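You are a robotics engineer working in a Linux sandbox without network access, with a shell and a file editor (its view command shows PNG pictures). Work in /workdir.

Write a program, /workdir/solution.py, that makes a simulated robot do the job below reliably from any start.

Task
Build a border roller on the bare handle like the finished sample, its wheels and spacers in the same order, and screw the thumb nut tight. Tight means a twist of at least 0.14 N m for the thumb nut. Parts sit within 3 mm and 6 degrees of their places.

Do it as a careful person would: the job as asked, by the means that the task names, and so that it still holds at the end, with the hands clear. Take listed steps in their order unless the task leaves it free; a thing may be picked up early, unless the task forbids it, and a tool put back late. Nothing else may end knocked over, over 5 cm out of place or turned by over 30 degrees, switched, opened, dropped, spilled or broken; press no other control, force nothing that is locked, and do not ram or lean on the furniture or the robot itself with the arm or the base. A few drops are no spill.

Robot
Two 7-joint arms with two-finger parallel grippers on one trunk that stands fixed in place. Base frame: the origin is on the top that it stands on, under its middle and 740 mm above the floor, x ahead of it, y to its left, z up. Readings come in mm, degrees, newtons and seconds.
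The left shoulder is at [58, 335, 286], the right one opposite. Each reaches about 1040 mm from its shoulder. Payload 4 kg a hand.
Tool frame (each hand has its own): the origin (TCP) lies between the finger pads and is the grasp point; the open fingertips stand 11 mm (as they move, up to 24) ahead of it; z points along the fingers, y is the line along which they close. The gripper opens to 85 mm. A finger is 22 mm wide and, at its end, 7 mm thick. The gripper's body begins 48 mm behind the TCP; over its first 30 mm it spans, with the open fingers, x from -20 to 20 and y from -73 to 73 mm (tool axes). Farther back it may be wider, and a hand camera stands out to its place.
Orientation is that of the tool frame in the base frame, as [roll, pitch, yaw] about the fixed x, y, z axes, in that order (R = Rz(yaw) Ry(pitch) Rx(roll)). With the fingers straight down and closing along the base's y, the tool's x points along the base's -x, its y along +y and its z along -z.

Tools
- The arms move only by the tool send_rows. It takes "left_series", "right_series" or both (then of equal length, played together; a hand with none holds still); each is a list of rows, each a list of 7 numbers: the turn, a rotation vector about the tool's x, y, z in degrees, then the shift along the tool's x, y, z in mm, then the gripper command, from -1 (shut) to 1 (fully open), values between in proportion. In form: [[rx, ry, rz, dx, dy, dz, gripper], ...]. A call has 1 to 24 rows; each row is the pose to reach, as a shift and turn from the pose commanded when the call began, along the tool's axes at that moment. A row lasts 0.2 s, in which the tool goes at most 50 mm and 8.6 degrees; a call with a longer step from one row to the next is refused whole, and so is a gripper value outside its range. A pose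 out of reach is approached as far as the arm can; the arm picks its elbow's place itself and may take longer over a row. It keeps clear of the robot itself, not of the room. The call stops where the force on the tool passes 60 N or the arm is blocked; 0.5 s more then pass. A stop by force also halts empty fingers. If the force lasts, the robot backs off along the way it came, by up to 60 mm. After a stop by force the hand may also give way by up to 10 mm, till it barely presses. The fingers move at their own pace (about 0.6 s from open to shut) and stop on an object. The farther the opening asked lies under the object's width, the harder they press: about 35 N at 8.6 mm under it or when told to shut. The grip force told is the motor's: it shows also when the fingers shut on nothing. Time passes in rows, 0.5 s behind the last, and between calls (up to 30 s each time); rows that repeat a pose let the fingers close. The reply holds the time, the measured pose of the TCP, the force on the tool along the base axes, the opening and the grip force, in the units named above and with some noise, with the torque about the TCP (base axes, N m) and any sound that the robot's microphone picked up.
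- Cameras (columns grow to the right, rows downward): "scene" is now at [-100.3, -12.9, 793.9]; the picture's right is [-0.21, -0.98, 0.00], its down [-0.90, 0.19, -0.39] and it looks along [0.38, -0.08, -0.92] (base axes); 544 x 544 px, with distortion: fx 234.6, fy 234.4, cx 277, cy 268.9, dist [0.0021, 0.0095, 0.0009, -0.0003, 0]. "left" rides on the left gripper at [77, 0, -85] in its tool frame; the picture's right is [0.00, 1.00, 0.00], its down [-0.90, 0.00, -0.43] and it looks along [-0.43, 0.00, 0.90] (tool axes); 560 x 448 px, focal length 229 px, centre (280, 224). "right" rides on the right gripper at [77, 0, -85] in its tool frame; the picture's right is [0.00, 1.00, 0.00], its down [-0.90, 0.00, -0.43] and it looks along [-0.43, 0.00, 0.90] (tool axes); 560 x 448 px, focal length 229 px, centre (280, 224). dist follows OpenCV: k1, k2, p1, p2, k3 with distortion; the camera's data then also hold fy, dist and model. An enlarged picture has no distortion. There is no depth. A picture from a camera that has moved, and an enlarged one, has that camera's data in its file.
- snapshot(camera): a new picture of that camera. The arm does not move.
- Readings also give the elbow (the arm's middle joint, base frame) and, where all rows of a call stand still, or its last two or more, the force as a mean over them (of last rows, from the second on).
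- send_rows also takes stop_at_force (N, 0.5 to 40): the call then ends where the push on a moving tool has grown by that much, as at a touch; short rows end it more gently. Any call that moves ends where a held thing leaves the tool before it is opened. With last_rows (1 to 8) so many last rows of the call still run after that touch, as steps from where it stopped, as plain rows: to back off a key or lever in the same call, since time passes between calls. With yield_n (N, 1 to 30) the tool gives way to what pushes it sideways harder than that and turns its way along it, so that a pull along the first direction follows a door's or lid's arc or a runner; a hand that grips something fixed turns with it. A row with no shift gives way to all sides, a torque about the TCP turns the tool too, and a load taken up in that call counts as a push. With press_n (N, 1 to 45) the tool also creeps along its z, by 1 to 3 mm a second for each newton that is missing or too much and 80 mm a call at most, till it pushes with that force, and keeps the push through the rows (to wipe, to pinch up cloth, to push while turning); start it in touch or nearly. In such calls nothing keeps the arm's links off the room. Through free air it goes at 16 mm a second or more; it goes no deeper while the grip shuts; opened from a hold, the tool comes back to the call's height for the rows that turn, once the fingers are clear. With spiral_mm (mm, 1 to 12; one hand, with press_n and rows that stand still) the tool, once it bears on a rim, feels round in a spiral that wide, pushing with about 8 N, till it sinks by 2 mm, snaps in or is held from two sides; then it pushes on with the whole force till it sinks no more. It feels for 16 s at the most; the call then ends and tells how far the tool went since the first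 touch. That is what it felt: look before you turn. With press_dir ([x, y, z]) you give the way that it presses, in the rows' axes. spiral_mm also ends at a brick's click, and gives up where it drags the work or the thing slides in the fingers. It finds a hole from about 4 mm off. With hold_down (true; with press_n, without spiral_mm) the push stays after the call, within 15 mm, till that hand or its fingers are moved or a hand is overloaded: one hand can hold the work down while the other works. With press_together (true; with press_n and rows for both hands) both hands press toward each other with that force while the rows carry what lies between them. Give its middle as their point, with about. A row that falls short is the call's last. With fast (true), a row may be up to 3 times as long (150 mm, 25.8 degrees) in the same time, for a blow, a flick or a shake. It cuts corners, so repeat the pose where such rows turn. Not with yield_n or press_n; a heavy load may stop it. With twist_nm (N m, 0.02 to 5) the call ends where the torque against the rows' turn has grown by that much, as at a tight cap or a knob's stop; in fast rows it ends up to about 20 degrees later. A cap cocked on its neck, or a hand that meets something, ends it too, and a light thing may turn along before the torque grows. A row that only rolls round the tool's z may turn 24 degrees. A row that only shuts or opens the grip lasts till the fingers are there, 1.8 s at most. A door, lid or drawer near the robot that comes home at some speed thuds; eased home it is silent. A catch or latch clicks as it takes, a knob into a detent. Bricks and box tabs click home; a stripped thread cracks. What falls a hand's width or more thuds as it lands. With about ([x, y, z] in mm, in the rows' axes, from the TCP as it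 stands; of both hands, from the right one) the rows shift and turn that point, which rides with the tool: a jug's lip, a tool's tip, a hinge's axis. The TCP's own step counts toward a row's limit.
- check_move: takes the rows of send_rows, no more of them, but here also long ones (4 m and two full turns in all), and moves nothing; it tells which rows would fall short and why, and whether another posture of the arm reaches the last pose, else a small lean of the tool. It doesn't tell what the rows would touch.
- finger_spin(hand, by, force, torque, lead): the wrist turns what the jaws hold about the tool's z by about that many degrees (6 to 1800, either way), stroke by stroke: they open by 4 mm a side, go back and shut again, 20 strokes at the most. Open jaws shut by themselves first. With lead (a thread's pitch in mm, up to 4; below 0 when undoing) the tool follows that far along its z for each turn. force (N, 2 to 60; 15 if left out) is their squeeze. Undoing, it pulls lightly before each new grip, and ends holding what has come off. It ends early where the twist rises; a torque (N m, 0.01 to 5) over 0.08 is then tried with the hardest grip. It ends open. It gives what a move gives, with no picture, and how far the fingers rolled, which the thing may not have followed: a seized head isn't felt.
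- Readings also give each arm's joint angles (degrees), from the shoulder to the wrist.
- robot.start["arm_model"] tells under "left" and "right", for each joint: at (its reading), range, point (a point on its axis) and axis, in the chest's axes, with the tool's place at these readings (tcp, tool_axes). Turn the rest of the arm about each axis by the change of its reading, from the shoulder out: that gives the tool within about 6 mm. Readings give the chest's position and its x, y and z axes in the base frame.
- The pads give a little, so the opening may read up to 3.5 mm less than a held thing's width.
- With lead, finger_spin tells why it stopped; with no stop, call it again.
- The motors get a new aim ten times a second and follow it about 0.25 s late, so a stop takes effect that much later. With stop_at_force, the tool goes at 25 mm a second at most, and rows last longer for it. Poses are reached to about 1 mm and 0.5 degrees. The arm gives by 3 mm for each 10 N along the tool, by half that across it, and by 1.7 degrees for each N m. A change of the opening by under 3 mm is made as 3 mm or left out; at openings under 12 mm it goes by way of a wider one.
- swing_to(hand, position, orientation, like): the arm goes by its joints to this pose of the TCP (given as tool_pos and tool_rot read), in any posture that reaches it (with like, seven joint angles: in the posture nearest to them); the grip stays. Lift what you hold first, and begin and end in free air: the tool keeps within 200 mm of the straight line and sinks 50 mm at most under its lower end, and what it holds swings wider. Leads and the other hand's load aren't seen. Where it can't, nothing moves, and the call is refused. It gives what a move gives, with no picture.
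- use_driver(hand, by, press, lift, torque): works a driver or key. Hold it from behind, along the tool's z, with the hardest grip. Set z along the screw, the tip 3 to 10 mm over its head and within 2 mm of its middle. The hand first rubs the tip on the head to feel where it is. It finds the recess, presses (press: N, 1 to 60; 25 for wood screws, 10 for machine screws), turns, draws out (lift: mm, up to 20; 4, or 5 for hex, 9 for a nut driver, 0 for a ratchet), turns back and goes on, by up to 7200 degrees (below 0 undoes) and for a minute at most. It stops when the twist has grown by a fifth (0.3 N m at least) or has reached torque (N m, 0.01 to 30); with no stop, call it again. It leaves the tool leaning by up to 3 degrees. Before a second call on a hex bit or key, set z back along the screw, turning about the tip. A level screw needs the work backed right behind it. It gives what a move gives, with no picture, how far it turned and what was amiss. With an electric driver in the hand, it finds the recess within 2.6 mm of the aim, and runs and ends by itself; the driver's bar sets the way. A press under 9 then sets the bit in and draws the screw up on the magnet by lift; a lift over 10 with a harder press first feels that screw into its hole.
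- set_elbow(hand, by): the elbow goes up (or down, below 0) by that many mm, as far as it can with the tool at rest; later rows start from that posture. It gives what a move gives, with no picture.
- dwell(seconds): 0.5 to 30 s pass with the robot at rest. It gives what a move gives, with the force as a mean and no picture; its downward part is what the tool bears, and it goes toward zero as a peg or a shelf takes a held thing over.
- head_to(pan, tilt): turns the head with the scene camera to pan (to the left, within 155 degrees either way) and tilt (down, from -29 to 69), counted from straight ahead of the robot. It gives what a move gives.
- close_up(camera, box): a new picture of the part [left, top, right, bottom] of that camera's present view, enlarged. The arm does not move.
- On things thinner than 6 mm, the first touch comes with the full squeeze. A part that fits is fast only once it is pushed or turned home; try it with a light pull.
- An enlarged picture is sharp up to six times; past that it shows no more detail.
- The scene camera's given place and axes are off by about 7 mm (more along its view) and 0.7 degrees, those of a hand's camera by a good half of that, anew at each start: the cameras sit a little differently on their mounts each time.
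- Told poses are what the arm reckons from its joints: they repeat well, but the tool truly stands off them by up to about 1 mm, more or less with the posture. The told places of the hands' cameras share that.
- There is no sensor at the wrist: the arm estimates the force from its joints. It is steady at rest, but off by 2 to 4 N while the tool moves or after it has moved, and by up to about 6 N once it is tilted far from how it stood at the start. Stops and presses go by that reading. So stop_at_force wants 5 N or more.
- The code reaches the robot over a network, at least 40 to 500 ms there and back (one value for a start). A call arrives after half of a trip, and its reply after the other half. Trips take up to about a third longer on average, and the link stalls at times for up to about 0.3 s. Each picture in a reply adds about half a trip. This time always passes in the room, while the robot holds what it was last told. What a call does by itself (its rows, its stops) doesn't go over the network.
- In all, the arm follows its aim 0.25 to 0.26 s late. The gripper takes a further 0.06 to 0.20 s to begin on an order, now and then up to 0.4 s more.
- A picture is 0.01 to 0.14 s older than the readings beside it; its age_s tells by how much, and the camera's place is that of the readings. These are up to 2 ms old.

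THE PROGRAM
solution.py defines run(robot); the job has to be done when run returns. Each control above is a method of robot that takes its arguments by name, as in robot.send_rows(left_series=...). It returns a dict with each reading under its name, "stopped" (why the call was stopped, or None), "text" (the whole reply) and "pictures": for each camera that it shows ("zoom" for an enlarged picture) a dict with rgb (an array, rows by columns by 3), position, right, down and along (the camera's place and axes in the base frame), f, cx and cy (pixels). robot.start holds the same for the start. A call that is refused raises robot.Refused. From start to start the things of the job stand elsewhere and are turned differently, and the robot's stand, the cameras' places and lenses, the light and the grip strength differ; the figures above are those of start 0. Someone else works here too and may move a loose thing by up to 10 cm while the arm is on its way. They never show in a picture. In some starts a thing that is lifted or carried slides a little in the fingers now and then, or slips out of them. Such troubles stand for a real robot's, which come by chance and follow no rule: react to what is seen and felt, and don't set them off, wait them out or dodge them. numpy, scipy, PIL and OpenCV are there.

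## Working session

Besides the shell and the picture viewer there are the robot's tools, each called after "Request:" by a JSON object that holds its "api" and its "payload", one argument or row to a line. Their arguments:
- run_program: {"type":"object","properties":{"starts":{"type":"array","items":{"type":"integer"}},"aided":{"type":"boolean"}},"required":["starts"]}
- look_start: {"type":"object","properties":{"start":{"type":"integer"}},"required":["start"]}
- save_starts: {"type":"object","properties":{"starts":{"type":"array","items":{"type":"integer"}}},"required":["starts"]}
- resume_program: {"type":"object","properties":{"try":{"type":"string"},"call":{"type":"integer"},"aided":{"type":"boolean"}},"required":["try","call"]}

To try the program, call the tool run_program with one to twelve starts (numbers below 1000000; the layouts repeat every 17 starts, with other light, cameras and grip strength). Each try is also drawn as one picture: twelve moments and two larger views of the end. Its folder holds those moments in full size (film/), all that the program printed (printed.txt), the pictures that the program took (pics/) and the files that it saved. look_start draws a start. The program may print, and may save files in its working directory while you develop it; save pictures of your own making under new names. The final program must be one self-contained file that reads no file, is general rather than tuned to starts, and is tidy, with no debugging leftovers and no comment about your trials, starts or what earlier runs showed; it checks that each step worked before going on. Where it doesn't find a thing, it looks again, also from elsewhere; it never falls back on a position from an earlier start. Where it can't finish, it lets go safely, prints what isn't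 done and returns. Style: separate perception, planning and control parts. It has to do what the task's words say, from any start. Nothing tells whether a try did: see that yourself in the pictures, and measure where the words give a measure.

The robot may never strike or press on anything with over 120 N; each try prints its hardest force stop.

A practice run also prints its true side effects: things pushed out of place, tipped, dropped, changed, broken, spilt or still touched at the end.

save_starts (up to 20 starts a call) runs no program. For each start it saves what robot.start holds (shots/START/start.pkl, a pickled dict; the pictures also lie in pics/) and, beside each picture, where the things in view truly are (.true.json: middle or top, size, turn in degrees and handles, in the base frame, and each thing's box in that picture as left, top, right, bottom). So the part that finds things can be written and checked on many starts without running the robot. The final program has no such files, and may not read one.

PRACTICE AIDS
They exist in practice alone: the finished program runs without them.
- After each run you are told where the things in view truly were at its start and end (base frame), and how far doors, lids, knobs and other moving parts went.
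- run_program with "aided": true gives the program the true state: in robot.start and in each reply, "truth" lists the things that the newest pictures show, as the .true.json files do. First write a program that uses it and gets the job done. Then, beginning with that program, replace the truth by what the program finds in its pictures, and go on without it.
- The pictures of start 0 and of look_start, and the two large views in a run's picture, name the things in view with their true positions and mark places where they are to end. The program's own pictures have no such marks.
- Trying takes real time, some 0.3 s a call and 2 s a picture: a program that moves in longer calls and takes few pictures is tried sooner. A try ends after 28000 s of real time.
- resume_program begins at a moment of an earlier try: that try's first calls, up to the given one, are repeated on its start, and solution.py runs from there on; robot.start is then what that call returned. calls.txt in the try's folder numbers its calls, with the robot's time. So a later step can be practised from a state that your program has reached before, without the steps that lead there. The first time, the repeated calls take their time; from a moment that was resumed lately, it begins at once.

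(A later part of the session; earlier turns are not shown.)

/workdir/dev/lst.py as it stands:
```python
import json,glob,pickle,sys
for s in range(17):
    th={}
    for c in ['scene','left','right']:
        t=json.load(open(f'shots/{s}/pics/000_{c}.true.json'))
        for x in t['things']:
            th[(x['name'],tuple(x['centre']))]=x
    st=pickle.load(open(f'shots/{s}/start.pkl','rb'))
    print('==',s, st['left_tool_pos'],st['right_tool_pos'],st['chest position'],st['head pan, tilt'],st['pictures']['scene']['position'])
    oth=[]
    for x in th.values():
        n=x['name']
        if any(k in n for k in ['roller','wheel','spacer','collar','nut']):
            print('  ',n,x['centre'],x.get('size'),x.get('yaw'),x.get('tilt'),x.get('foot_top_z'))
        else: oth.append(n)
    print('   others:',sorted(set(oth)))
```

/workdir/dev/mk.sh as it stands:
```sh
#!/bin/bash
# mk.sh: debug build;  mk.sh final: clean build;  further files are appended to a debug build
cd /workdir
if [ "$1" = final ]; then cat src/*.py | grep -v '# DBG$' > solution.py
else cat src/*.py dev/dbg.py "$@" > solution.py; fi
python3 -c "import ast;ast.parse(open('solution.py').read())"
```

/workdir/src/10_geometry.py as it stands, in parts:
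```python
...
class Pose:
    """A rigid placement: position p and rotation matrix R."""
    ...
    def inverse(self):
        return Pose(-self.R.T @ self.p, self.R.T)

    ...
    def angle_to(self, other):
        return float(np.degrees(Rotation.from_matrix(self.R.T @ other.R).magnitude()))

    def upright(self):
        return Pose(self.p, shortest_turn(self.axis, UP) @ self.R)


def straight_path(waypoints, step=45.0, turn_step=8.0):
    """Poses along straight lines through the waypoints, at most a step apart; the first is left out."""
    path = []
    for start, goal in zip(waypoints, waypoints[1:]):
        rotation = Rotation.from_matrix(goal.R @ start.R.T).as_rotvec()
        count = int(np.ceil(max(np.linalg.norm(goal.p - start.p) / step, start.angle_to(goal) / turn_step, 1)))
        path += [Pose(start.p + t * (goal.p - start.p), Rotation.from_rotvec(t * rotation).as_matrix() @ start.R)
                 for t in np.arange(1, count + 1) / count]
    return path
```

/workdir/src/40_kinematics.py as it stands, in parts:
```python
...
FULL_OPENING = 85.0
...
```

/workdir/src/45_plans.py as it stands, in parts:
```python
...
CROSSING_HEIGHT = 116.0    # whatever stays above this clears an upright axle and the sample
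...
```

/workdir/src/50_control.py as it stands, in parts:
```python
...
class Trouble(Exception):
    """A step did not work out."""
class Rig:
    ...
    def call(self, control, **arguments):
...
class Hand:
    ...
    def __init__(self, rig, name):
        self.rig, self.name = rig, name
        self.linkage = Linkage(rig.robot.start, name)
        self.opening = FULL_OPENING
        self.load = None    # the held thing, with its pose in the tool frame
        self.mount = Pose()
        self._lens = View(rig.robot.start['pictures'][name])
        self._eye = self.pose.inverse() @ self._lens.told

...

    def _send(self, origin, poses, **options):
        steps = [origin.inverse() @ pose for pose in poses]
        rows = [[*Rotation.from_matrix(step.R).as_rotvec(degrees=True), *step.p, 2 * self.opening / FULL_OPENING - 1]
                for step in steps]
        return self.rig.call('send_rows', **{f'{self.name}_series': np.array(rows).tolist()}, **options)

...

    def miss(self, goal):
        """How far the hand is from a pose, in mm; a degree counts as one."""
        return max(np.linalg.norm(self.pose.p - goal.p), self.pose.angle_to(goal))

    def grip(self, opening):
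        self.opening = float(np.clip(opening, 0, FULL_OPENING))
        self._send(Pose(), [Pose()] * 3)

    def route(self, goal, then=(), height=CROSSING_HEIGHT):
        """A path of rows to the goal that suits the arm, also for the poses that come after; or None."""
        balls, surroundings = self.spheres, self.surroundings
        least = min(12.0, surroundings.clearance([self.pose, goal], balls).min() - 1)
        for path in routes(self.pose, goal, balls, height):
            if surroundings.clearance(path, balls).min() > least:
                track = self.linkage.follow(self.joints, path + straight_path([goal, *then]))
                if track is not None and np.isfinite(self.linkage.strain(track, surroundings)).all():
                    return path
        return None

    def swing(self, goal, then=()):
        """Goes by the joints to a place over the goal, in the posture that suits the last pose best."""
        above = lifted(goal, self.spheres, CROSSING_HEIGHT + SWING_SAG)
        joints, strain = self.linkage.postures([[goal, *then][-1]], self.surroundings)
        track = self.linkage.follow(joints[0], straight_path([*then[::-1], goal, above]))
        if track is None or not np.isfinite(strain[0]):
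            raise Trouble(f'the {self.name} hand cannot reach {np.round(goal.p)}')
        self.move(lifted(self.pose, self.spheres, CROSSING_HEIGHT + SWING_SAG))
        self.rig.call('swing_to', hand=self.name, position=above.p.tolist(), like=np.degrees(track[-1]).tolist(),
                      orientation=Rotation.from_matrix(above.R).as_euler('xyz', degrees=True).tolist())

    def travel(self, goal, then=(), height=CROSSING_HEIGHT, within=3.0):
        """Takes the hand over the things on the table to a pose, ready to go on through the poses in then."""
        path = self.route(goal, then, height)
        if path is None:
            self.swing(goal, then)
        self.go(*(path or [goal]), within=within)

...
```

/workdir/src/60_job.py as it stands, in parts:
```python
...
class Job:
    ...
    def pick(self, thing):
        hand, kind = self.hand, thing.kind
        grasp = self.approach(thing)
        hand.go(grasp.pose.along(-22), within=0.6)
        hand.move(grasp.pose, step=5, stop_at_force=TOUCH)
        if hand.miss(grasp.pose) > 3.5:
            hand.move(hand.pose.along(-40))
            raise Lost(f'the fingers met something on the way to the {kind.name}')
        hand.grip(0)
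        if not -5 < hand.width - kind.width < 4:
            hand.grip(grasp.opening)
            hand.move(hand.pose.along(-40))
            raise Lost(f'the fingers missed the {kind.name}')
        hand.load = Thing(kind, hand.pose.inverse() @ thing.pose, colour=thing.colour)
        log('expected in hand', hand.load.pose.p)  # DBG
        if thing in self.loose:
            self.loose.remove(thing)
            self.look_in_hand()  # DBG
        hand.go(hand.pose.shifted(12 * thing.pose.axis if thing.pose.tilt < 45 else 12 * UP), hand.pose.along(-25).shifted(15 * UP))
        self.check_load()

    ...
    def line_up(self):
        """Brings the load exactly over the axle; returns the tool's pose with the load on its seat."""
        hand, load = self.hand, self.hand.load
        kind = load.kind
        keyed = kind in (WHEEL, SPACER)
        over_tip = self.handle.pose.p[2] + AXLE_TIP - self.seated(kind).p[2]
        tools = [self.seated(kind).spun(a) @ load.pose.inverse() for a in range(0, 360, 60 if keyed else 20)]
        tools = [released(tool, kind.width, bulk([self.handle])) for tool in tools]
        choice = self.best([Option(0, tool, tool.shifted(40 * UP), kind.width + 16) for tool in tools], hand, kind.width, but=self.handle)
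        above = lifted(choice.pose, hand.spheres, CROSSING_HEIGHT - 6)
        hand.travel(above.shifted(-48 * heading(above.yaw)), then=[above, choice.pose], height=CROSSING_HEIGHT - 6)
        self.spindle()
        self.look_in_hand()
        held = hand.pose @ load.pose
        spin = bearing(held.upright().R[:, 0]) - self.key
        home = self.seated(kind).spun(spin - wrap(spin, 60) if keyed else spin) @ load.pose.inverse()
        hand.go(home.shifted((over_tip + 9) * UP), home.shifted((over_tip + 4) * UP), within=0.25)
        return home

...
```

```bash
cd /workdir && cat src/40_kinematics.py src/45_plans.py dev/dbg.py dev/lib.py dev/show.py dev/lg.sh
```

```text
# ----------------------------------------------------------------------------
# Planning: the robot's shape and reach
# ----------------------------------------------------------------------------

FULL_OPENING = 85.0
READY_POSTURE = (0, 25, -40, 88, 15, 75, 0)    # elbow up, fingers down


def fingertip(opening):
    """How far the fingertips stand ahead of the TCP; they swing forward as they shut."""
    def swing(width):
        return np.sqrt(57.0 ** 2 - (width / 2 - 5.5) ** 2)
    return 11.0 + swing(opening) - swing(FULL_OPENING)


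def hand_spheres(opening):
    """Spheres (x, y, z, radius) in the tool frame that cover the hand and the wrist."""
    half, tip = opening / 2, fingertip(opening)
    balls = []
    for side in (-1, 1):
        for x in (-8, 0, 8):
            balls += [(x, side * (half + 3.5), tip - back, 3.5) for back in (3.5, 9)]
            balls += [(x * 0.6, side * (half + 7), tip - back, 7) for back in (15, 25, 35)]
        for t in np.linspace(0, 1, 4):
            y, z = (1 - t) * (half + 22) + t * 60, (1 - t) * (tip - 53) - t * 78
            balls += [(x, side * y, z, 13) for x in (-6, 6)]
        balls += [(x, side * y, -156, 18) for x in (45, 64) for y in (10, 30)]
    balls += [(0, y, -68, 20) for y in (-20, 0, 20)]
    balls += [(48, 0, -92, 15), (48, 0, -110, 15), (-48, 0, -93, 17), (-48, 0, -110, 17), (58, 0, -115, 12),
              (80, 0, -100, 22)]
    balls += [(0, 0, z, 42) for z in range(-115, -320, -34)]
    return np.array(balls, float)


def tool_facing(direction, yaw):
    """The tool's axes with the fingers along direction and the camera looking toward yaw."""
    level = np.column_stack([-heading(yaw), heading(yaw + 90), -UP])
    return shortest_turn(-UP, unit(direction)) @ level


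class Linkage:
    """Forward and inverse kinematics of one arm, for many postures at once."""

    def __init__(self, start, name):
        model = start['arm_model'][name]
        chest = Pose(start['chest position'], np.transpose(start['chest axes']))
        self.rest, self.limits = np.radians(model['at']), np.radians(model['range'])
        self.points = chest.to_world(model['point'])
        self.axes = unit(np.array(model['axis']) @ chest.R.T)
        self.tool = chest @ Pose(model['tcp'], Rotation.from_matrix(np.transpose(model['tool_axes'])).as_matrix())
        self.shoulder = self.points[1]

    def forward(self, q):
        """Each joint's point and axis, and the tool's position and axes."""
        q = np.atleast_2d(q)
        R, t = np.tile(np.eye(3), (len(q), 1, 1)), np.zeros((len(q), 3))
        points, axes = np.empty((2, len(q), 7, 3))
        for j in range(7):
            points[:, j], axes[:, j] = R @ self.points[j] + t, R @ self.axes[j]
            R = R @ Rotation.from_rotvec((q[:, j:j + 1] - self.rest[j]) * self.axes[j]).as_matrix()
            t = points[:, j] - R @ self.points[j]
        return points, axes, R @ self.tool.p + t, R @ self.tool.R

    def _step(self, q, p, R, free=np.ones(7)):
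        """The least change of the joints that takes the tool toward a pose, and how far off it is."""
        points, axes, tcp, tool = self.forward(q)
        miss = np.hstack([(p - tcp) / 300, Rotation.from_matrix(R @ tool.transpose(0, 2, 1)).as_rotvec()])
        J = np.concatenate([np.cross(axes, tcp[:, None] - points) / 300, axes], 2) * free[:, None]
        step = (J @ np.linalg.solve(J.transpose(0, 2, 1) @ J + 3e-4 * np.eye(6), miss[..., None]))[..., 0]
        return step * np.minimum(1, 0.4 / (np.abs(step).max(1, keepdims=True) + 1e-9)), np.linalg.norm(miss, axis=1)

    def inverse(self, poses, rolls):
        """Elbow-up joint angles for each pose, given the upper arm's roll, and whether they reach it."""
        p, R = np.array([pose.p for pose in poses]), np.array([pose.R for pose in poses])
        wrist = p - R[:, :, 2] * np.linalg.norm(self.tool.p - self.points[5]) - self.shoulder
        q = np.tile(np.radians(READY_POSTURE), (len(p), 1))
        ready = self.forward(q[0])[0][0, 5] - self.shoulder
        q[:, 0] += self.axes[0, 2] * (np.arctan2(wrist[:, 1], wrist[:, 0]) - np.arctan2(ready[1], ready[0]))
        spin = self.forward(q)[3].transpose(0, 2, 1) @ R
        q[:, 6] += np.sign(self.axes[6] @ self.tool.axis) * np.arctan2(spin[:, 1, 0] - spin[:, 0, 1],
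                                                                       spin[:, 0, 0] + spin[:, 1, 1])
        for _ in range(25):
            q[:, 2] += np.clip(rolls - q[:, 2], -0.2, 0.2)
            step, miss = self._step(q, p, R, free=np.arange(7) != 2)
            q += step
        return wrap(q, 2 * np.pi), miss < 0.005

    def follow(self, joints, path):
        """The joint angles that the arm takes along a path of rows; None if it loses the path."""
        q, track = np.radians([joints]), []
        for pose in path:
            for _ in range(3):
                step, miss = self._step(q, pose.p, pose.R)
                q = q + step
            if miss[0] > 0.005:
                return None
            track.append(q[0])
        return np.array(track)

    def bulk(self, joints):
        """The arm as an obstacle for the other arm."""
        points, _, tcp, _ = (x[0] for x in self.forward(np.radians(joints)))
        links = [(points[1] * [1, 1, 0], points[1], 55), (points[1], points[3], 55), (points[3], points[5], 55),
                 (points[5], points[6], 50), (points[6], tcp, 75)]
        return Obstacles(drums=[(Pose(a, shortest_turn(UP, b - a)), radius, np.linalg.norm(b - a)) for a, b, radius in links])

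    def strain(self, q, surroundings):
        """What each posture costs; infinite if it will not do.

        Good postures keep the joints off their ends, and the elbow ahead of the shoulder and in the clear.
        """
        spare = np.degrees(np.minimum(q - self.limits[:, 0], self.limits[:, 1] - q))
        points = self.forward(q)[0]
        t = np.linspace(0, 1, 7)[:, None]
        links = [points[:, None, a] + t * (points[:, None, b] - points[:, None, a]) for a, b in ((1, 3), (3, 5))]
        gap = surroundings.distance(np.concatenate(links, 1)).min(1) - 55
        elbow = points[:, 3] - self.shoulder
        outward = np.sign(self.shoulder[1]) * elbow[:, 1] - elbow[:, 0]
        cost = (np.maximum(0, 1 - spare / [25, 25, 25, 20, 25, 25, 50]) ** 2).sum(1) * 4
        cost += np.maximum(0, 1 - gap / 110) ** 2 * 4 + (np.degrees(q[:, 2]) / 45 + 1) ** 2 * 0.2
        cost += np.maximum(0, outward) / 50
        cost[(spare.min(1) < 4) | (spare[:, 6] < 8) | (gap < 25) | (outward > 90) | (elbow[:, 2] < 60)] = np.inf
        return cost

    def postures(self, poses, surroundings):
        """The best joint angles (degrees) for each pose, and their cost: infinite where there are none."""
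        rolls = np.radians([-60, -45, -30, -10, 15])
        q, reached = self.inverse([pose for pose in poses for _ in rolls], np.tile(rolls, len(poses)))
        cost = np.where(reached, self.strain(q, surroundings), np.inf).reshape(len(poses), len(rolls))
        return np.degrees(q.reshape(len(poses), len(rolls), 7)[np.arange(len(poses)), cost.argmin(1)]), cost.min(1)


class Obstacles:
    """Boxes and cylinders that a hand has to keep clear of."""

    def __init__(self, boxes=(), drums=()):
        self.boxes, self.drums = list(boxes), list(drums)

    def __add__(self, other):
        return Obstacles(self.boxes + other.boxes, self.drums + other.drums)

    def distance(self, points):
        """Each point's distance from the nearest obstacle; negative inside one."""
        gaps = []
        for pose, low, high in self.boxes:
            local = pose.to_local(points)
            gaps.append(np.maximum(low - local, local - high))
        for pose, radius, height in self.drums:
            local = pose.to_local(points)
            gaps.append(np.stack([np.hypot(local[..., 0], local[..., 1]) - radius,
                                  np.maximum(-local[..., 2], local[..., 2] - height)], -1))
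        nearest = np.full(np.shape(points)[:-1], 1000.0)
        for gap in gaps:
            nearest = np.minimum(nearest, np.linalg.norm(np.maximum(gap, 0), axis=-1) + np.minimum(gap.max(-1), 0))
        return nearest

    def clearance(self, poses, balls):
        """For each tool pose, how far the tool's spheres stay from the obstacles."""
        centres = np.array([pose.to_world(balls[:, :3]) for pose in poses])
        return (self.distance(centres) - balls[:, 3]).min(1)


TRUNK = Obstacles(boxes=[(Pose(), (-122, -27, 45), (78, 27, 112))],
                  drums=[(Pose(), 51, 60), (Pose((4, 0, 104), turn((0, 1, 0), -14.5)), 18, 700)])


# ----------------------------------------------------------------------------
# Planning: grasps, places and routes
# ----------------------------------------------------------------------------

CROSSING_HEIGHT = 116.0    # whatever stays above this clears an upright axle and the sample
FINGERS_DOWN = np.diag([-1.0, 1.0, -1.0])
PAD_HALF_WIDTH = 11.0


@dataclass
class Option:
    """A way to do something: where the tool works, where it comes in from, and what that costs."""
    cost: float
    pose: Pose
    entry: Pose
    opening: float = FULL_OPENING


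def bulk(things):
    drums = [(thing.pose.along(z0), radius, z1 - z0) for thing in things for z0, z1, radius in thing.kind.drums]
    boxes = [(thing.pose, *box) for thing in things if thing.kind.has_grip for box in (GRIP_BOX, TANG_BOX)]
    return Obstacles(boxes, drums)


def ground(board):
    return Obstacles([(Pose(), (-2000, -2000, -50), (2000, 2000, 0)), (board, (*-BOARD_HALF, -5), (*BOARD_HALF, BOARD_TOP))])


def load_spheres(kind, pose):
    """Spheres (x, y, z, radius) that cover a thing in this pose."""
    balls = []
    for z0, z1, radius in kind.drums:
        half = (z1 - z0) / 2
        if half < radius:
            balls += [(*point, half) for point in ring(z0 + half, radius - half, 12)]
        else:
            balls += [(0, 0, z, radius) for z in np.linspace(z0 + radius, z1 - radius, 8)]
    if kind.has_grip:
        balls += [(x, y, 10, 10) for x in range(30, 145, 10) for y in (-3, 3)]
    balls = np.array(balls, float)
    return np.column_stack([pose.to_world(balls[:, :3]), balls[:, 3]])


def pinch(frame, width, lean):
    """The tool with the fingertips' lowest corner level with a frame, shutting along its y."""
    R = FINGERS_DOWN @ turn((0, 1, 0), lean)
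    offset = -4.0 * np.sign(lean)
    rise = (PAD_HALF_WIDTH - abs(offset)) * abs(np.sin(np.radians(lean)))
    return frame @ Pose(rise * UP - R @ [offset, 0, fingertip(width)], R)


def grasps(thing):
    """The ways to take a thing."""
    kind, pose = thing.kind, thing.pose
    leans, spins = (0, 10, -10, 20, -20, 28, -28), np.arange(0, 360, 15)
    if kind.has_grip:
        frames = [(abs(x - 72) / 30, (pose @ Pose((x, 0, 3))).spun(a)) for x in (72, 90) for a in (0, 180)]
    elif kind is CORE and pose.tilt > 45:
        level = Pose(pose.p, np.column_stack([np.cross(unit(np.cross(UP, pose.axis)), pose.axis),
                                              unit(np.cross(UP, pose.axis)), pose.axis]))
        frames = [(0, level.along(kind.height - 27).spun(a)) for a in (0, 180)]
        leans = (48, -48, 58, -58, 68, -68, 76, -76)
    else:
        if kind.flats:
            spins = np.arange(0, 360, kind.period) + kind.period / 2 - 90
        foot = {CORE: kind.height - 26, WHEEL: 3.5, NUT: 4.0}.get(kind, 2.3)
        frames = [(0, pose.along(foot).spun(a)) for a in spins]
    options = []
    for (cost, frame), lean, (spare, extra) in itertools.product(frames, leans, ((18, 0), (9, 1.5))):
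        tool = pinch(frame, kind.width, lean)
        if tool.axis[2] < -0.5:
            options.append(Option(cost + extra + abs(lean) / 6, tool, tool.along(-40), kind.width + spare))
    return options


def lifted(pose, balls, height):
    """The pose raised till none of the tool's spheres is under the height."""
    lowest = (pose.to_world(balls[:, :3])[:, 2] - balls[:, 3]).min()
    return pose.shifted(max(0.0, height - lowest) * UP)


def crowding(gap, least, ample):
    """The cost of coming this near to something."""
    return np.where(gap < least, np.inf, 5 * np.maximum(0, 1 - gap / ample) ** 2)


def rank(options, hand, floor, things, surroundings, width=None, most=40):
    """The options that the hand can carry out, the cheapest first.

    floor, things and surroundings are obstacles: the first may be skimmed, the last is the robot itself.
    """
    for option in options:
        balls = hand_spheres(option.opening)
        shut = balls if width is None else hand_spheres(width)
        way = straight_path([option.entry, option.pose], step=15) + [option.entry, lifted(option.entry, balls, CROSSING_HEIGHT)]
        option.cost += (crowding(min(floor.clearance([option.pose], b)[0] for b in (balls, shut)), 0.8, 1.5)
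                        + crowding(things.clearance(way, balls).min(), 1.5, 8)
                        + crowding(surroundings.clearance(way, balls).min(), 4, 25)
                        + hand.pose.angle_to(option.pose) / 120)
    options = sorted((option for option in options if np.isfinite(option.cost)), key=lambda option: option.cost)[:most]
    if options:
        ends = [pose for option in options for pose in (option.pose, option.entry)]
        for option, strain in zip(options, hand.linkage.postures(ends, surroundings)[1].reshape(-1, 2)):
            option.cost += strain.max()
    return sorted((option for option in options if np.isfinite(option.cost)), key=lambda option: option.cost)


def routes(start, goal, balls, height):
    """Paths of rows from start to goal that cross above a height: the direct one, then detours."""
    high = [lifted(pose, balls, height) for pose in (start, goal)]
    rotation = Rotation.from_matrix(goal.R @ start.R.T).as_rotvec(degrees=True)
    middle = (high[0].p + high[1].p) / 2
    halfway = Rotation.from_rotvec(rotation / 2, degrees=True).as_matrix() @ start.R
    turns = [halfway] + ([turn(UP, 180) @ halfway] if abs(rotation[2]) > 90 else [])
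    for R, aside in itertools.product(turns, (0, 70, 140)):
        across = straight_path([high[0], Pose(middle + [aside, 0, 0], R), high[1]], step=40, turn_step=7.5)
        yield straight_path([start, high[0]]) + [lifted(pose, balls, height) for pose in across] + [goal]


def free_places(board, kind, obstacles, yaws, margin=12.0):
    """Upright poses on the board for a thing, each with the room that is left round it."""
    balls = load_spheres(kind, Pose())
    steps = [np.arange(-half + 30, half - 29, 15) for half in BOARD_HALF]
    poses = [Pose(board.to_world([u, v, BOARD_TOP])).spun(yaw) for u, v, yaw in itertools.product(*steps, yaws)]
    on_board = [(np.abs(board.to_local(pose.to_world(balls[:, :3]))[:, :2]) + balls[:, 3:] < BOARD_HALF - margin).all()
                for pose in poses]
    poses = list(itertools.compress(poses, on_board))
    return list(zip(poses, obstacles.clearance(poses, balls)))


def handle_lies_well(board, handle):
    """Whether it lies flat on the board, within both hands' reach, its grip toward the right arm."""
    pose = handle.pose
    ends = board.to_local(pose.to_world([[0, 0, 0], [110, 0, 0]]))[:, :2]
    return (pose.tilt < 2 and (np.abs(ends) < BOARD_HALF - 18).all() and 270 < pose.p[0] < 470
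            and -165 < pose.yaw < -75)


def handle_places(board, handle, obstacles, most=24):
    """(cost, pose) for the roomiest and nearest places where the handle would lie well."""
    places = [(np.linalg.norm(pose.p - handle.pose.p) / 100 + max(0, 45 - room) / 6
               + max(0, 80 - obstacles.distance(pose.along(20).p)) / 10, pose)
              for pose, room in free_places(board, handle.kind, obstacles, range(-160, -79, 10), margin=4)
              if room > 8 and handle_lies_well(board, Thing(handle.kind, pose))]
    return sorted(places, key=lambda place: place[0])[:most]


def released(tool, width, obstacles):
    """The tool's pose, raised till the hand is clear of the axle and of what is on it."""
    balls = hand_spheres(width)
    poses = [tool.shifted(z * UP) for z in np.arange(0.3, 60, 0.5)]
    return poses[np.argmax(obstacles.clearance(poses, balls) > 1.2)]


def nearest_twin(thing, other):
    """Of the poses in which a thing looks the same, that nearest to another pose."""
    if thing.kind.has_grip:
        return thing.pose
    spin = bearing(thing.pose.R.T @ other.R[:, 0])
    return thing.pose.spun(spin - wrap(spin, thing.kind.period))



import pickle as _pk, time as _tm
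def _pack(pic):
    d=dict(pic); d['rgb']=cv2.imencode('.png',np.ascontiguousarray(pic['rgb'][:,:,::-1]))[1]; return d
_LOG=open('log.txt','w'); np.set_printoptions(precision=2,suppress=True,linewidth=200,legacy='1.25')
def log(*a):
    print(*[np.round(x,2) if isinstance(x,(np.ndarray,float)) else x for x in a],file=_LOG,flush=True)
_call=Rig.call
_N=[0]
def _dcall(self,control,**k):
    _N[0]+=1
    try: r=_call(self,control,**k)
    except Trouble as e:
        log('#',_N[0],control,'REFUSED',e); raise
    h=k.get('hand') or ('right' if 'right_series' in k else 'left')
    if control=='close_up':
        _pk.dump((_pack(r['pictures']['zoom']),dict({a:b for a,b in self.readings.items() if a not in('pictures','text','arm_model')},mount=(self.left.mount.p,self.left.mount.R)),r.get('truth'),getattr(self,'tag','')),open('z%04d.pkl'%_N[0],'wb'))
        log('#',_N[0],'close_up',k['camera'],getattr(self,'tag',''))
    elif control=='check_move':
        if 'short' in r['text']: log('#',_N[0],r['text'])
    elif h+'_tool_pos' in r:
        extra=[l for l in r['text'].split('\n') if not l.startswith(('left_','right_','chest','head pan','time_s','left joints','right joints'))]
        log('#',_N[0],r['time_s'],control,h,{a:b for a,b in k.items() if not a.endswith('series') and a not in('hand','position','orientation','like')} or '',r[h+'_tool_pos'],r[h+'_tool_rot'],'F',r[h+'_contact_force'],'T',r[h+'_torque'],'w',r[h+'_grip_width'],r[h+'_grasp_force'],'q',[round(x) for x in r[h+'_joint angles']],' | '.join(extra))
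    return r
Rig.call=_dcall
import glob,pickle,sys,json,time,os
for _f in sorted(glob.glob('/workdir/src/*.py')): exec(compile(open(_f).read(),_f,'exec'))
np.set_printoptions(precision=2,suppress=True,linewidth=200)
def load(f): return pickle.load(open(f,'rb'))
def draw(view,items,up=1):
    im=np.clip(view.image,0,255).astype(np.uint8)[:,:,::-1].copy()
    if up>1: im=cv2.resize(im,None,fx=up,fy=up,interpolation=cv2.INTER_CUBIC)
    for k,(shape,pose) in enumerate(items):
        pts,_,w=view.outline(shape,pose)
        for u in view.project(pose.to_world(pts)):
            if np.abs(u).max()<5000: cv2.circle(im,tuple(np.round(((u+.5)*up-.5)*16).astype(int)),12,[(0,0,255),(255,255,0),(0,255,0)][k%3],-1,cv2.LINE_AA,4)
    return im
def sheet(ims,cols,f='/workdir/dev/m.png',W=None,H=None,labels=None):
    W=W or max(i.shape[1] for i in ims); H=H or max(i.shape[0] for i in ims); out=[]
    for k,im in enumerate(ims):
        s=min(W/im.shape[1],H/im.shape[0],1); im=cv2.resize(im,None,fx=s,fy=s,interpolation=cv2.INTER_AREA)
        c=np.zeros((H,W,3),np.uint8); c[:im.shape[0],:im.shape[1]]=im[:H,:W]
        if labels: cv2.putText(c,str(labels[k]),(3,13),0,0.45,(0,255,255),1)
        out.append(c)
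    while len(out)%cols: out.append(np.zeros((H,W,3),np.uint8))
    cv2.imwrite(f,np.vstack([np.hstack(out[i:i+cols]) for i in range(0,len(out),cols)]))
def loadz(f):
    pic,rd,truth,tag=load(f); pic=dict(pic); pic['rgb']=cv2.imdecode(pic['rgb'],1)[:,:,::-1]; return pic,rd,truth,tag
def log(*a): print(*[np.round(x,2) if isinstance(x,(np.ndarray,float)) else x for x in a])
def viewz(f):
    pic,rd,tr,tag=loadz(f); v=View(pic,Pose(*rd['mount'])); v.rd,v.truth,v.tag=rd,tr,tag; return v
def tool(v,h='left'): return Pose(v.rd[h+'_tool_pos'],Rotation.from_euler('xyz',v.rd[h+'_tool_rot'],degrees=True).as_matrix())
np.set_printoptions(legacy='1.25')
exec(open('/workdir/dev/lib.py').read())
# show.py tag-regex cols W run...
import re
tag,cols,W=sys.argv[1],int(sys.argv[2]),int(sys.argv[3]); ims=[];lb=[]
for r in sys.argv[4:]:
    for f in sorted(glob.glob(f'runs/{r}/z*.pkl')):
        pic,rd,tr,t=loadz(f)
        if re.search(tag,f[-8:-4]+' '+t): ims.append(pic['rgb'][:,:,::-1]); lb.append(f[5:-4].replace('start','')+' '+t)
sheet(ims,cols,W=W,H=W*4//5,labels=lb)
#!/bin/bash
# lg.sh run [from-pattern]: compact log
sed -n "/${2:-^mount}/,\$p" /workdir/runs/$1/log.txt | grep -v close_up | sed -e 's/send_rows //; s/ left / L /; s/ right / R /; s/, /,/g' | cut -c1-${3:-230}
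```

```bash
cd /workdir && dev/lg.sh 008_start4 '^board' 260 | tail -50; ls runs/008_start4 | head -30; cat dev/x_small.py; python3 dev/lst.py | head -40
```

```text
board [372.46  66.33  -0.02] 44.95
stock 
   sample 0.74 [443.2 222.5  56.5] t0 y45 None 
   handle 0.74 [415.  100.3  54. ] t0 y-145 None 
   spacer 0.75 [599.3 149.9  12.5] t0 y-2 [72. 72. 72.] 
   wheel 0.69 [536.3  86.7  15. ] t0 y37 [192.5 121.  144. ] 
   thumb nut 0.85 [446.5  52.3  12.2] t16 y16 [189.  149.5  51. ] 
   wheel 0.72 [394.1 -57.   15. ] t0 y33 [214. 179.  70.] 
   spacer 0.74 [148.5   6.2   9.6] t18 y43 [40.5 40.  39. ] 
   core 0.79 [199.3  33.3  40.3] t0 y79 [191. 187. 174.] 
   end collar 0.86 [ 101.2 -124.8   12.5] t0 y-0 [146. 144. 141.] 
   wheel 0.78 [ 212.6 -148.2   15. ] t0 y54 [ 76. 138.  97.]
option 0.3 [199.29  33.32  71.19] lean 0 yaw 79 open 34
# 28 74.4 L  [199.0,33.2,127.9] [179.8,-0.1,-100.5] F [-0.7,0.4,2.3] T [-0.07,-0.03,0.04] w 85.1 0.0 q [27,27,-50,122,30,44,4] 
again core (0.83,array([198.94, 33.42,  9.39]),0.1,80.0)
option 0.0 [198.92  33.5   72.58] lean 0 yaw 80 open 34
# 30 77.8 L  [199.2,33.8,111.8] [-179.9,-0.1,-100.0] F [0.4,-0.2,3.0] T [0.0,0.06,0.0] w 33.7 0.1 q [29,29,-47,124,33,41,1] 
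again core (0.83,array([198.8 , 33.55,  9.25]),0.1,80.0)
# 32 79.9 L  [198.6,33.2,95.2] [-179.9,-0.1,-100.0] F [-0.6,-2.5,2.5] T [0.33,-0.03,-0.05] w 33.7 0.2 q [32,31,-45,125,36,38,-2] 
# 33 81.0 L  [198.5,33.4,94.2] [-179.8,-0.1,-100.0] F [-1.8,-2.7,1.3] T [0.37,-0.21,-0.1] w 33.7 0.0 q [32,31,-44,125,36,38,-2] 
# 34 83.0 L {'stop_at_force': 7.0} [199.4,33.9,72.2] [179.7,-0.2,-100.1] F [-0.6,-0.7,2.0] T [0.09,0.1,0.05] w 33.7 0.0 q [34,33,-41,126,39,34,-4] 
# 35 84.9 L  [199.6,34.0,72.4] [179.7,-0.2,-100.1] F [-0.1,-0.8,1.8] T [0.1,0.18,0.04] w 16.1 25.6 q [34,33,-41,126,39,34,-4] 
expected in hand [ 0.36  0.38 63.16]
held 0.76 [ 0.31 -1.53 63.3 ] [  0.05   0.68 -57.3 ]
# 37 87.2 L  [199.3,34.2,112.5] [179.7,-0.2,-100.1] F [-1.6,-1.8,1.1] T [0.21,-0.22,0.03] w 16.1 25.7 q [29,29,-48,123,32,41,2] 
option 0.0 [414.29 100.8   80.21] lean 1 yaw 80 open 32
# 38 90.5 L  [423.0,147.7,173.5] [179.6,0.1,-100.1] F [-1.1,-2.0,1.4] T [0.35,-0.08,0.07] w 16.1 26.4 q [-8,32,-51,104,29,59,46] 
spindle 0.62 [414.82 100.63  92.96] 0.13 1.4
held 0.69 [ 0.91 -1.24 63.35] [ -0.05   0.59 -57.3 ]
# 41 93.7 L  [414.4,100.9,167.8] [179.0,0.0,-100.6] F [0.1,-1.5,1.7] T [0.26,0.06,0.18] w 16.1 25.1 q [-1,34,-51,101,30,60,40] 
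# 42 94.8 L  [413.9,102.4,166.9] [179.5,0.1,-100.1] F [-2.0,-1.0,2.7] T [0.27,-0.14,0.09] w 16.1 26.0 q [-1,34,-50,102,30,59,39] 
# 43 95.9 L  [415.2,101.3,167.9] [179.5,0.1,-100.0] F [-0.5,-1.3,1.2] T [0.29,0.0,0.01] w 16.1 25.5 q [-1,34,-50,102,30,59,39] 
# 44 97.1 L  [413.3,101.2,166.9] [179.5,0.1,-100.1] F [1.6,-2.7,0.7] T [0.5,0.32,0.04] w 16.1 25.7 q [-1,34,-50,102,30,59,39] 
calls.txt
film
film.png
log.txt
pics
printed.txt
solution.py
z0003.pkl
z0005.pkl
z0007.pkl
z0009.pkl
z0011.pkl
z0013.pkl
z0015.pkl
z0017.pkl
z0019.pkl
z0021.pkl
z0023.pkl
z0025.pkl
z0027.pkl
z0029.pkl
z0031.pkl
z0036.pkl
z0039.pkl
z0040.pkl
def run(robot):
    rig=Rig(robot); h=rig.left; rig.right.travel(HOLDER_REST)
    Rig.call=_call
    g=Pose([414,100,200],tool_facing(-UP,80)); h.travel(g)
    cmd=np.zeros(3); p0=h.pose.p
    def mv(name,deltas,**k):
        nonlocal cmd
        h._send(Pose((0,0,0),g.R),[Pose(d,g.R) for d in deltas],**k); cmd=cmd+deltas[-1]
        log(name,'cmd',cmd,'meas',h.pose.p-p0,'err',h.pose.p-p0-cmd,'rot',Rotation.from_matrix(h.pose.R@g.R.T).as_rotvec(degrees=True),'F',h.force)
    log('arrive',h.pose.p-g.p)
    z=np.zeros(3)
    mv('hold1',[z]); mv('hold10',[z]*10); mv('hold24',[z]*24)
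    for i in range(5): mv('x.4',[np.array([.4,0,0])])
    for i in range(5): mv('x-.4',[np.array([-.4,0,0])])
    for i in range(3): mv('y.4 long',[np.array([0,.4,0])]*8)
    for i in range(3):
        mv('up',[np.array([0,0,10.])]); mv('down',[np.array([0,0,-10.])])
    for i in range(2):
        mv('up',[np.array([0,0,10.])]); mv('down slow',[np.array([0,0,-k]) for k in range(1,11)])
    for i in range(2):
        mv('up',[np.array([0,0,10.])]); mv('down guarded',[np.array([0,0,-k]) for k in range(2,11,2)],stop_at_force=7)
    mv('hold10',[z]*10)
    for d in (0,1,0,1):
        mv('dither',[a*np.array([np.cos(k*1.6),np.sin(k*1.6),d*np.sin(k*1.1)]) for k,a in enumerate(np.linspace(2,0,12))])
    for i in range(6): mv('down 3',[np.array([0,0,-1.5]),np.array([0,0,-3])],stop_at_force=7)
== 0 [495.9, 222.2, 260.3] [432.1, -158.5, 350.6] [-0.1, -0.0, 285.9] [-12.1, 67.2] [-100.3  -12.9  793.9]
   roller handle [342.0, 28.0, 54.0] [172.0, 44.0, 92.0] 132.0 0 [8.0, 100.0]
   roller core [139.0, 41.0, 32.0] [36.0, 36.0, 65.0] 42.0 0 [0.0, 65.0]
   pink pattern wheel [545.0, 87.0, 15.0] [51.0, 52.0, 14.0] 25.0 18 [-2.0, 32.0]
   black spacer [97.0, -10.0, 5.0] [33.0, 34.0, 9.0] -102.0 0 [0.0, 9.0]
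   green pattern wheel [169.0, -161.0, 15.0] [51.0, 52.0, 14.0] 41.0 0 [8.0, 22.0]
   black spacer [525.0, 177.0, 13.0] [33.0, 34.0, 9.0] -109.0 0 [8.0, 17.0]
   yellow pattern wheel [192.0, -39.0, 15.0] [51.0, 52.0, 14.0] 131.0 0 [8.0, 22.0]
   end collar [141.0, -227.0, 13.0] [36.0, 36.0, 9.0] 80.0 0 [8.0, 17.0]
   thumb nut [428.0, 99.0, 15.0] [30.0, 30.0, 14.0] -18.0 0 [8.0, 22.0]
   sample roller [452.0, 230.0, 56.0] [176.0, 52.0, 97.0] 46.0 0 [8.0, 105.0]
   roller parts board [339.0, 30.0, 4.0] [660.0, 210.0, 8.0] 46.0 0 [0.0, 8.0]
   others: ['green t-shirt', 'lantern post']
== 1 [392.9, 238.5, 349.1] [443.6, -120.6, 332.9] [0.1, 0.1, 285.9] [-5.8, 65.3] [-96.6  -6.5 796. ]
   roller handle [343.0, 108.0, 54.0] [172.0, 44.0, 92.0] -136.0 0 [8.0, 100.0]
   roller core [174.0, 92.0, 13.0] [36.0, 36.0, 65.0] -129.0 98 [-16.0, 43.0]
   pink pattern wheel [621.0, 228.0, 15.0] [51.0, 52.0, 14.0] -169.0 0 [8.0, 22.0]
   black spacer [140.0, 32.0, 5.0] [33.0, 34.0, 9.0] 104.0 0 [0.0, 9.0]
   green pattern wheel [219.0, -195.0, 15.0] [51.0, 52.0, 14.0] 129.0 0 [8.0, 22.0]
   black spacer [553.0, 105.0, 13.0] [33.0, 34.0, 9.0] 166.0 0 [8.0, 17.0]
   yellow pattern wheel [398.0, -64.0, 14.0] [51.0, 52.0, 14.0] -117.0 15 [-2.0, 29.0]
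   end collar [81.0, -100.0, 13.0] [36.0, 36.0, 9.0] 118.0 0 [8.0, 17.0]
   thumb nut [479.0, 50.0, 15.0] [30.0, 30.0, 14.0] 12.0 0 [8.0, 22.0]
   sample roller [486.0, 267.0, 56.0] [176.0, 52.0, 97.0] 45.0 0 [8.0, 105.0]
   roller parts board [371.0, 67.0, 4.0] [660.0, 210.0, 8.0] 45.0 0 [0.0, 8.0]
   others: ['green t-shirt']
== 2 [457.7, 293.4, 268.9] [436.4, -145.6, 358.7] [-0.0, -0.0, 285.8] [-6.5, 55.4] [-84.2  -8.7 808.2]
   roller handle [342.0, 123.0, 54.0] [172.0, 44.0, 92.0] 45.0 0 [8.0, 100.0]
   roller core [264.0, 2.0, 40.0] [36.0, 36.0, 65.0] -10.0 0 [8.0, 73.0]
   pink pattern wheel [502.0, 113.0, 15.0] [51.0, 52.0, 14.0] 45.0 0 [8.0, 22.0]
   black spacer [292.0, -111.0, 13.0] [33.0, 34.0, 9.0] -5.0 0 [8.0, 17.0]
   green pattern wheel [130.0, -131.0, 15.0] [51.0, 52.0, 14.0] -29.0 0 [8.0, 22.0]
   black spacer [634.0, 221.0, 13.0] [33.0, 34.0, 9.0] -139.0 0 [8.0, 17.0]
   yellow pattern wheel [388.0, -40.0, 15.0] [51.0, 52.0, 14.0] 129.0 0 [8.0, 22.0]
   end collar [176.0, -199.0, 13.0] [36.0, 36.0, 9.0] -53.0 0 [8.0, 17.0]
   thumb nut [465.0, 64.0, 15.0] [30.0, 30.0, 14.0] 155.0 0 [8.0, 22.0]
   sample roller [486.0, 267.0, 56.0] [176.0, 52.0, 97.0] 45.0 0 [8.0, 105.0]
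   roller parts board [371.0, 67.0, 4.0] [660.0, 210.0, 8.0] 45.0 0 [0.0, 8.0]
   others: ['green t-shirt', 'lantern post']
== 3 [495.6, 223.8, 280.9] [492.7, -229.2, 274.5] [-0.1, 0.1, 285.6] [-16.2, 68.8] [-103.5  -16.4  792.4]Traceback (most recent call last):
  File "/workdir/dev/lst.py", line 14, in <module>
    print('  ',n,x['centre'],x.get('size'),x.get('yaw'),x.get('tilt'),x.get('foot_top_z'))
    ~~~~~^^^^^^^^^^^^^^^^^^^^^^^^^^^^^^^^^^^^^^^^^^^^^^^^^^^^^^^^^^^^^^^^^^^^^^^^^^^^^^^^^
BrokenPipeError: [Errno 32] Broken pipe
```

View /workdir/start0/pics/000_scene.png

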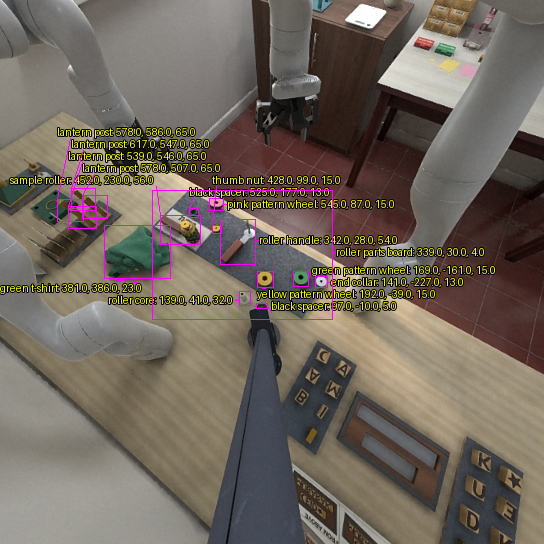

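```bash
cd /workdir && python3 - <<'E'
import re
p='src/10_geometry.py'; s=open(p).read()
s=s.replace('''    def upright(self):''','''    def toward(self, other, share):
        rotation = Rotation.from_matrix(other.R @ self.R.T).as_rotvec()
        return Pose(self.p + share * (other.p - self.p), Rotation.from_rotvec(share * rotation).as_matrix() @ self.R)

    def upright(self):''')
s=s.replace('''        rotation = Rotation.from_matrix(goal.R @ start.R.T).as_rotvec()
        count = int(np.ceil(max(np.linalg.norm(goal.p - start.p) / step, start.angle_to(goal) / turn_step, 1)))
        path += [Pose(start.p + t * (goal.p - start.p), Rotation.from_rotvec(t * rotation).as_matrix() @ start.R)
                 for t in np.arange(1, count + 1) / count]
''','''        count = int(np.ceil(max(np.linalg.norm(goal.p - start.p) / step, start.angle_to(goal) / turn_step, 1)))
        path += [start.toward(goal, share) for share in np.arange(1, count + 1) / count]
''')
open(p,'w').write(s)
p='src/50_control.py'; s=open(p).read()
a=s.index('    def _send(');b=s.index('    def miss(')
s=s[:a]+'''    def _send(self, poses, **options):
        """Plays the poses as rows; returns why the hand stopped early, or None."""
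        steps = [self.aim.inverse() @ pose for pose in poses]
        rows = [[*Rotation.from_matrix(step.R).as_rotvec(degrees=True), *step.p, 2 * self.opening / FULL_OPENING - 1]
                for step in steps]
        stopped = self.rig.call('send_rows', **{f'{self.name}_series': np.array(rows).tolist()}, **options)['stopped']
        # The joints stick and slip round their aim, so a small miss is only partly believed.
        self.aim = self.pose if stopped or self.miss(poses[-1]) > 2.5 else poses[-1].toward(self.pose, 0.3)
        return stopped

    def use(self, control, **arguments):
        """Runs one of the robot's own motions; returns its reply."""
        reply = self.rig.call(control, hand=self.name, **arguments)
        self.aim = self.pose
        return reply

    def move(self, *waypoints, step=45.0, **options):
        """Goes straight through the waypoints; returns why it stopped early, or None."""
        path = straight_path([self.aim, *waypoints], step)
        for first in range(0, len(path), 24):
            stopped = self._send(path[first:first + 24], **options)
            if stopped:
                return stopped
        return None

    def go(self, *waypoints, step=45.0):
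        """Moves through free air, and makes sure that the hand got there."""
        for attempt in range(3):
            stopped = self.move(*waypoints[-1 if attempt else 0:], step=step)
            if stopped:
                raise Trouble(f'the {self.name} hand {stopped}')
            if self.miss(waypoints[-1]) < 2.5:
                return
        raise Trouble(f'the {self.name} hand fell short of its goal')

'''+s[b:]
s=s.replace("self._send(Pose(), [Pose()] * 3)","self._send([self.aim] * 3)")
s=s.replace("""        self.rig.call('swing_to', hand=self.name, position=above.p.tolist(), like=np.degrees(track[-1]).tolist(),
                      orientation=Rotation.from_matrix(above.R).as_euler('xyz', degrees=True).tolist())""",
"""        self.use('swing_to', position=above.p.tolist(), like=np.degrees(track[-1]).tolist(),
                 orientation=Rotation.from_matrix(above.R).as_euler('xyz', degrees=True).tolist())""")
s=s.replace("height=CROSSING_HEIGHT, within=3.0):","height=CROSSING_HEIGHT):").replace("self.go(*(path or [goal]), within=within)","self.go(*(path or [goal]))")
s=s.replace("""        self.opening = FULL_OPENING
        self.load = None ""","""        self.aim = self.pose
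        self.opening = FULL_OPENING
        self.load = None """)
open(p,'w').write(s)
p='src/60_job.py'; s=open(p).read()
s=s.replace(", within=0.6)",")").replace(", within=0.25)",")")
open(p,'w').write(s)
E
dev/mk.sh
```

```text
(no output)
```

Request:
{"api": "run_program", "payload": {
  "starts": [4],
  "aided": true
}}

```text
start 4: the program crashed; ended at 97 s after 42 calls; force stops 0; side effects: roller core is still touched; picture: runs/010_start4/film.png
truly, at the start (base frame, mm): roller handle middle [361.0, 64.0, 54.0], turned -145.0 degrees; roller core middle [198.0, 34.0, 40.0], turned 110.0 degrees; pink pattern wheel middle [535.0, 88.0, 15.0], turned -173.0 degrees; black spacer middle [147.0, 7.0, 9.0], turned 132.0 degrees; green pattern wheel middle [211.0, -148.0, 15.0], turned 24.0 degrees; black spacer middle [597.0, 151.0, 13.0], turned 148.0 degrees; yellow pattern wheel middle [392.0, -56.0, 15.0], turned -57.0 degrees; end collar middle [100.0, -124.0, 13.0], turned 138.0 degrees; thumb nut middle [442.0, 53.0, 15.0], turned -135.0 degrees; sample roller middle [486.0, 267.0, 56.0], turned 45.0 degrees; roller parts board middle [371.0, 67.0, 4.0], turned 45.0 degrees; green t-shirt middle [416.0, 422.0, 23.0], its own corners (two of the hem, then the upper outer ends) [[493.0, 373.0, 2.0], [485.0, 464.0, 15.0], [439.0, 523.0, 11.0], [369.0, 325.0, 1.0]], the middle of its top edge [364.0, 521.0, 14.0], 24% lying open; lantern post middle [613.0, 542.0, 65.0], turned 45.0 degrees; lantern post middle [574.0, 581.0, 65.0], turned 45.0 degrees; lantern post middle [653.0, 582.0, 65.0], turned 45.0 degrees
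truly, at the end (base frame, mm): roller handle middle [361.0, 64.0, 54.0], turned -145.0 degrees; roller core middle [414.0, 101.0, 148.0], turned 110.0 degrees; pink pattern wheel middle [535.0, 88.0, 15.0], turned -173.0 degrees; black spacer middle [147.0, 7.0, 9.0], turned 132.0 degrees; green pattern wheel middle [211.0, -148.0, 15.0], turned 24.0 degrees; black spacer middle [597.0, 151.0, 13.0], turned 148.0 degrees; yellow pattern wheel middle [392.0, -56.0, 15.0], turned -57.0 degrees; end collar middle [100.0, -124.0, 13.0], turned 138.0 degrees; thumb nut middle [442.0, 53.0, 15.0], turned -135.0 degrees; roller parts board middle [371.0, 67.0, 4.0], turned 45.0 degrees; sample roller middle [486.0, 267.0, 56.0], turned 45.0 degrees; green t-shirt middle [416.0, 422.0, 23.0], its own corners (two of the hem, then the upper outer ends) [[493.0, 373.0, 2.0], [485.0, 464.0, 15.0], [439.0, 523.0, 11.0], [369.0, 325.0, 1.0]], the middle of its top edge [364.0, 521.0, 14.0], 24% lying open
Traceback (most recent call last):
  File "solution.py", line 1557, in run
    Job(robot).build()
    ~~~~~~~~~~~~~~~~^^
  File "solution.py", line 1552, in build
    self.fit(wanted)
    ~~~~~~~~^^^^^^^^
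  File "solution.py", line 1528, in fit
    self.thread_on()
    ~~~~~~~~~~~~~~^^
  File "solution.py", line 1507, in thread_on
    raise Trouble(f'the {kind.name} did not slide on')
<run_path>.Trouble: the core did not slide on
```

```bash
cd /workdir && dev/lg.sh 010_start4 '^option' 300 | tail -22; python3 dev/show.py 'held|spindle' 3 560 '010_start4'
```

```text
option 0.3 [199.29  33.54  71.19] lean 0 yaw 79 open 34
# 28 75.0 L  [198.9,33.6,128.1] [179.8,0.1,-100.4] F [0.6,1.5,2.4] T [-0.2,0.21,0.01] w 85.1 0.0 q [28,27,-49,122,30,44,4] 
again core (0.84,array([198.85, 33.26,  9.06]),0.0,80.1)
option 0.0 [198.85  33.27  72.24] lean 0 yaw 80 open 34
# 30 78.0 L  [199.0,33.2,112.2] [179.7,0.1,-99.9] F [2.0,-2.1,2.7] T [0.31,0.38,-0.01] w 33.7 0.0 q [30,29,-47,123,32,41,2] 
again core (0.83,array([198.71, 33.48,  9.1 ]),0.0,80.0)
# 32 80.2 L  [198.3,34.0,93.8] [-179.9,-0.1,-99.8] F [-1.6,-1.6,3.0] T [0.35,-0.23,0.08] w 33.7 0.1 q [32,30,-44,125,35,37,-1] 
# 33 82.2 L {'stop_at_force': 7.0} [198.8,33.1,72.7] [-179.9,-0.2,-99.7] F [-0.2,-0.8,3.2] T [0.16,0.04,0.11] w 33.7 0.2 q [35,33,-41,126,40,34,-6] 
# 34 83.9 L  [198.7,33.3,72.6] [-179.9,-0.2,-99.8] F [-0.1,-0.6,3.7] T [0.13,0.07,0.11] w 16.1 26.6 q [35,33,-41,126,40,34,-6] 
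expected in hand [-0.41  0.13 63.5 ]
held 0.75 [-0.34 -1.25 63.73] [ -0.15   0.02 -57.3 ]
# 36 86.2 L  [198.3,33.3,112.7] [-179.9,-0.2,-99.8] F [1.6,-0.4,1.9] T [0.07,0.29,-0.15] w 16.1 25.8 q [29,29,-48,124,33,41,1] 
option 0.0 [414.03 100.18  80.63] lean 0 yaw 79 open 32
# 37 89.6 L  [424.0,147.3,173.4] [-179.8,0.4,-101.4] F [-1.2,-1.8,1.4] T [0.17,-0.15,0.11] w 16.1 25.7 q [-8,32,-52,104,30,58,46] 
spindle 0.61 [415.03 100.81  92.96] 0.06 1.0
held 0.68 [ 0.04 -1.04 63.41] [ -0.14   0.04 -57.3 ]
# 40 92.8 L  [414.2,100.2,167.5] [-179.9,0.2,-101.4] F [0.5,-0.8,1.1] T [0.17,0.18,0.02] w 16.1 25.9 q [0,34,-50,102,30,59,40] 
# 41 95.1 L {'stop_at_force': 7.0} [414.2,100.1,154.1] [-180.0,0.2,-101.4] F [-2.7,-0.4,2.9] T [0.15,-0.15,0.08] w 16.1 25.4 q [0,35,-49,103,31,57,39] stopped in row 7 (left hand): the force on the tool changed by as much as was asked; the commanded pose now lies on the row's line,as far along as th
short 73.83 drop 0.3
# 42 96.6 L  [414.1,100.7,179.9] [-179.9,0.1,-101.4] F [-1.1,-1.9,-0.3] T [0.37,-0.1,-0.06] w 16.1 26.7 q [-1,33,-51,101,29,60,41] 
```

View /workdir/dev/m.png

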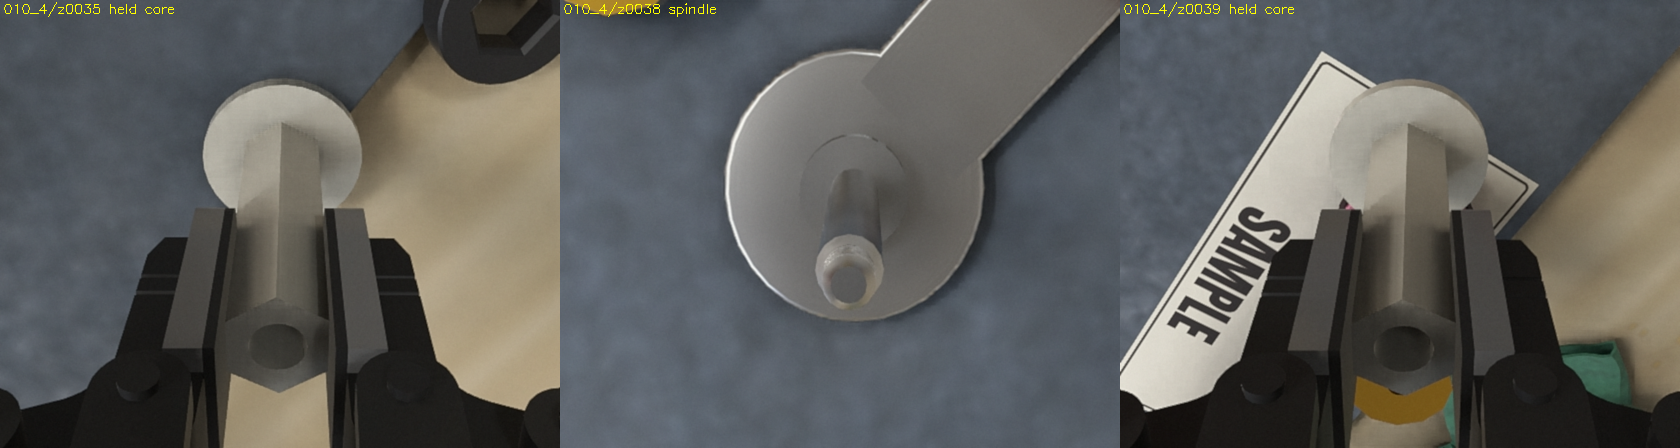

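```bash
cd /workdir && grep '^# 41' runs/010_start4/log.txt | cut -c200-; tail -5 runs/010_start4/calls.txt | cut -c1-200
cat > dev/x_sp.py <<'E'
def run(robot):
    import json
    r=robot.send_rows(left_series=[[0,0,0,0,0,0,-1]]*3,press_n=8,spiral_mm=2)
    print(r['text'])
    r=robot.send_rows(left_series=[[0,0,0,0,0,0,-1]]*3)
    print(r['left_tool_pos'],r['left_contact_force'])
E
cp dev/x_sp.py solution.py
```

```text
t hand): the force on the tool changed by as much as was asked; the commanded pose now lies on the row's line, as far along as the tool got
38 90.0 s close_up
39 90.8 s close_up
40 92.8 s send_rows
41 95.1 s send_rows
42 96.6 s send_rows
```

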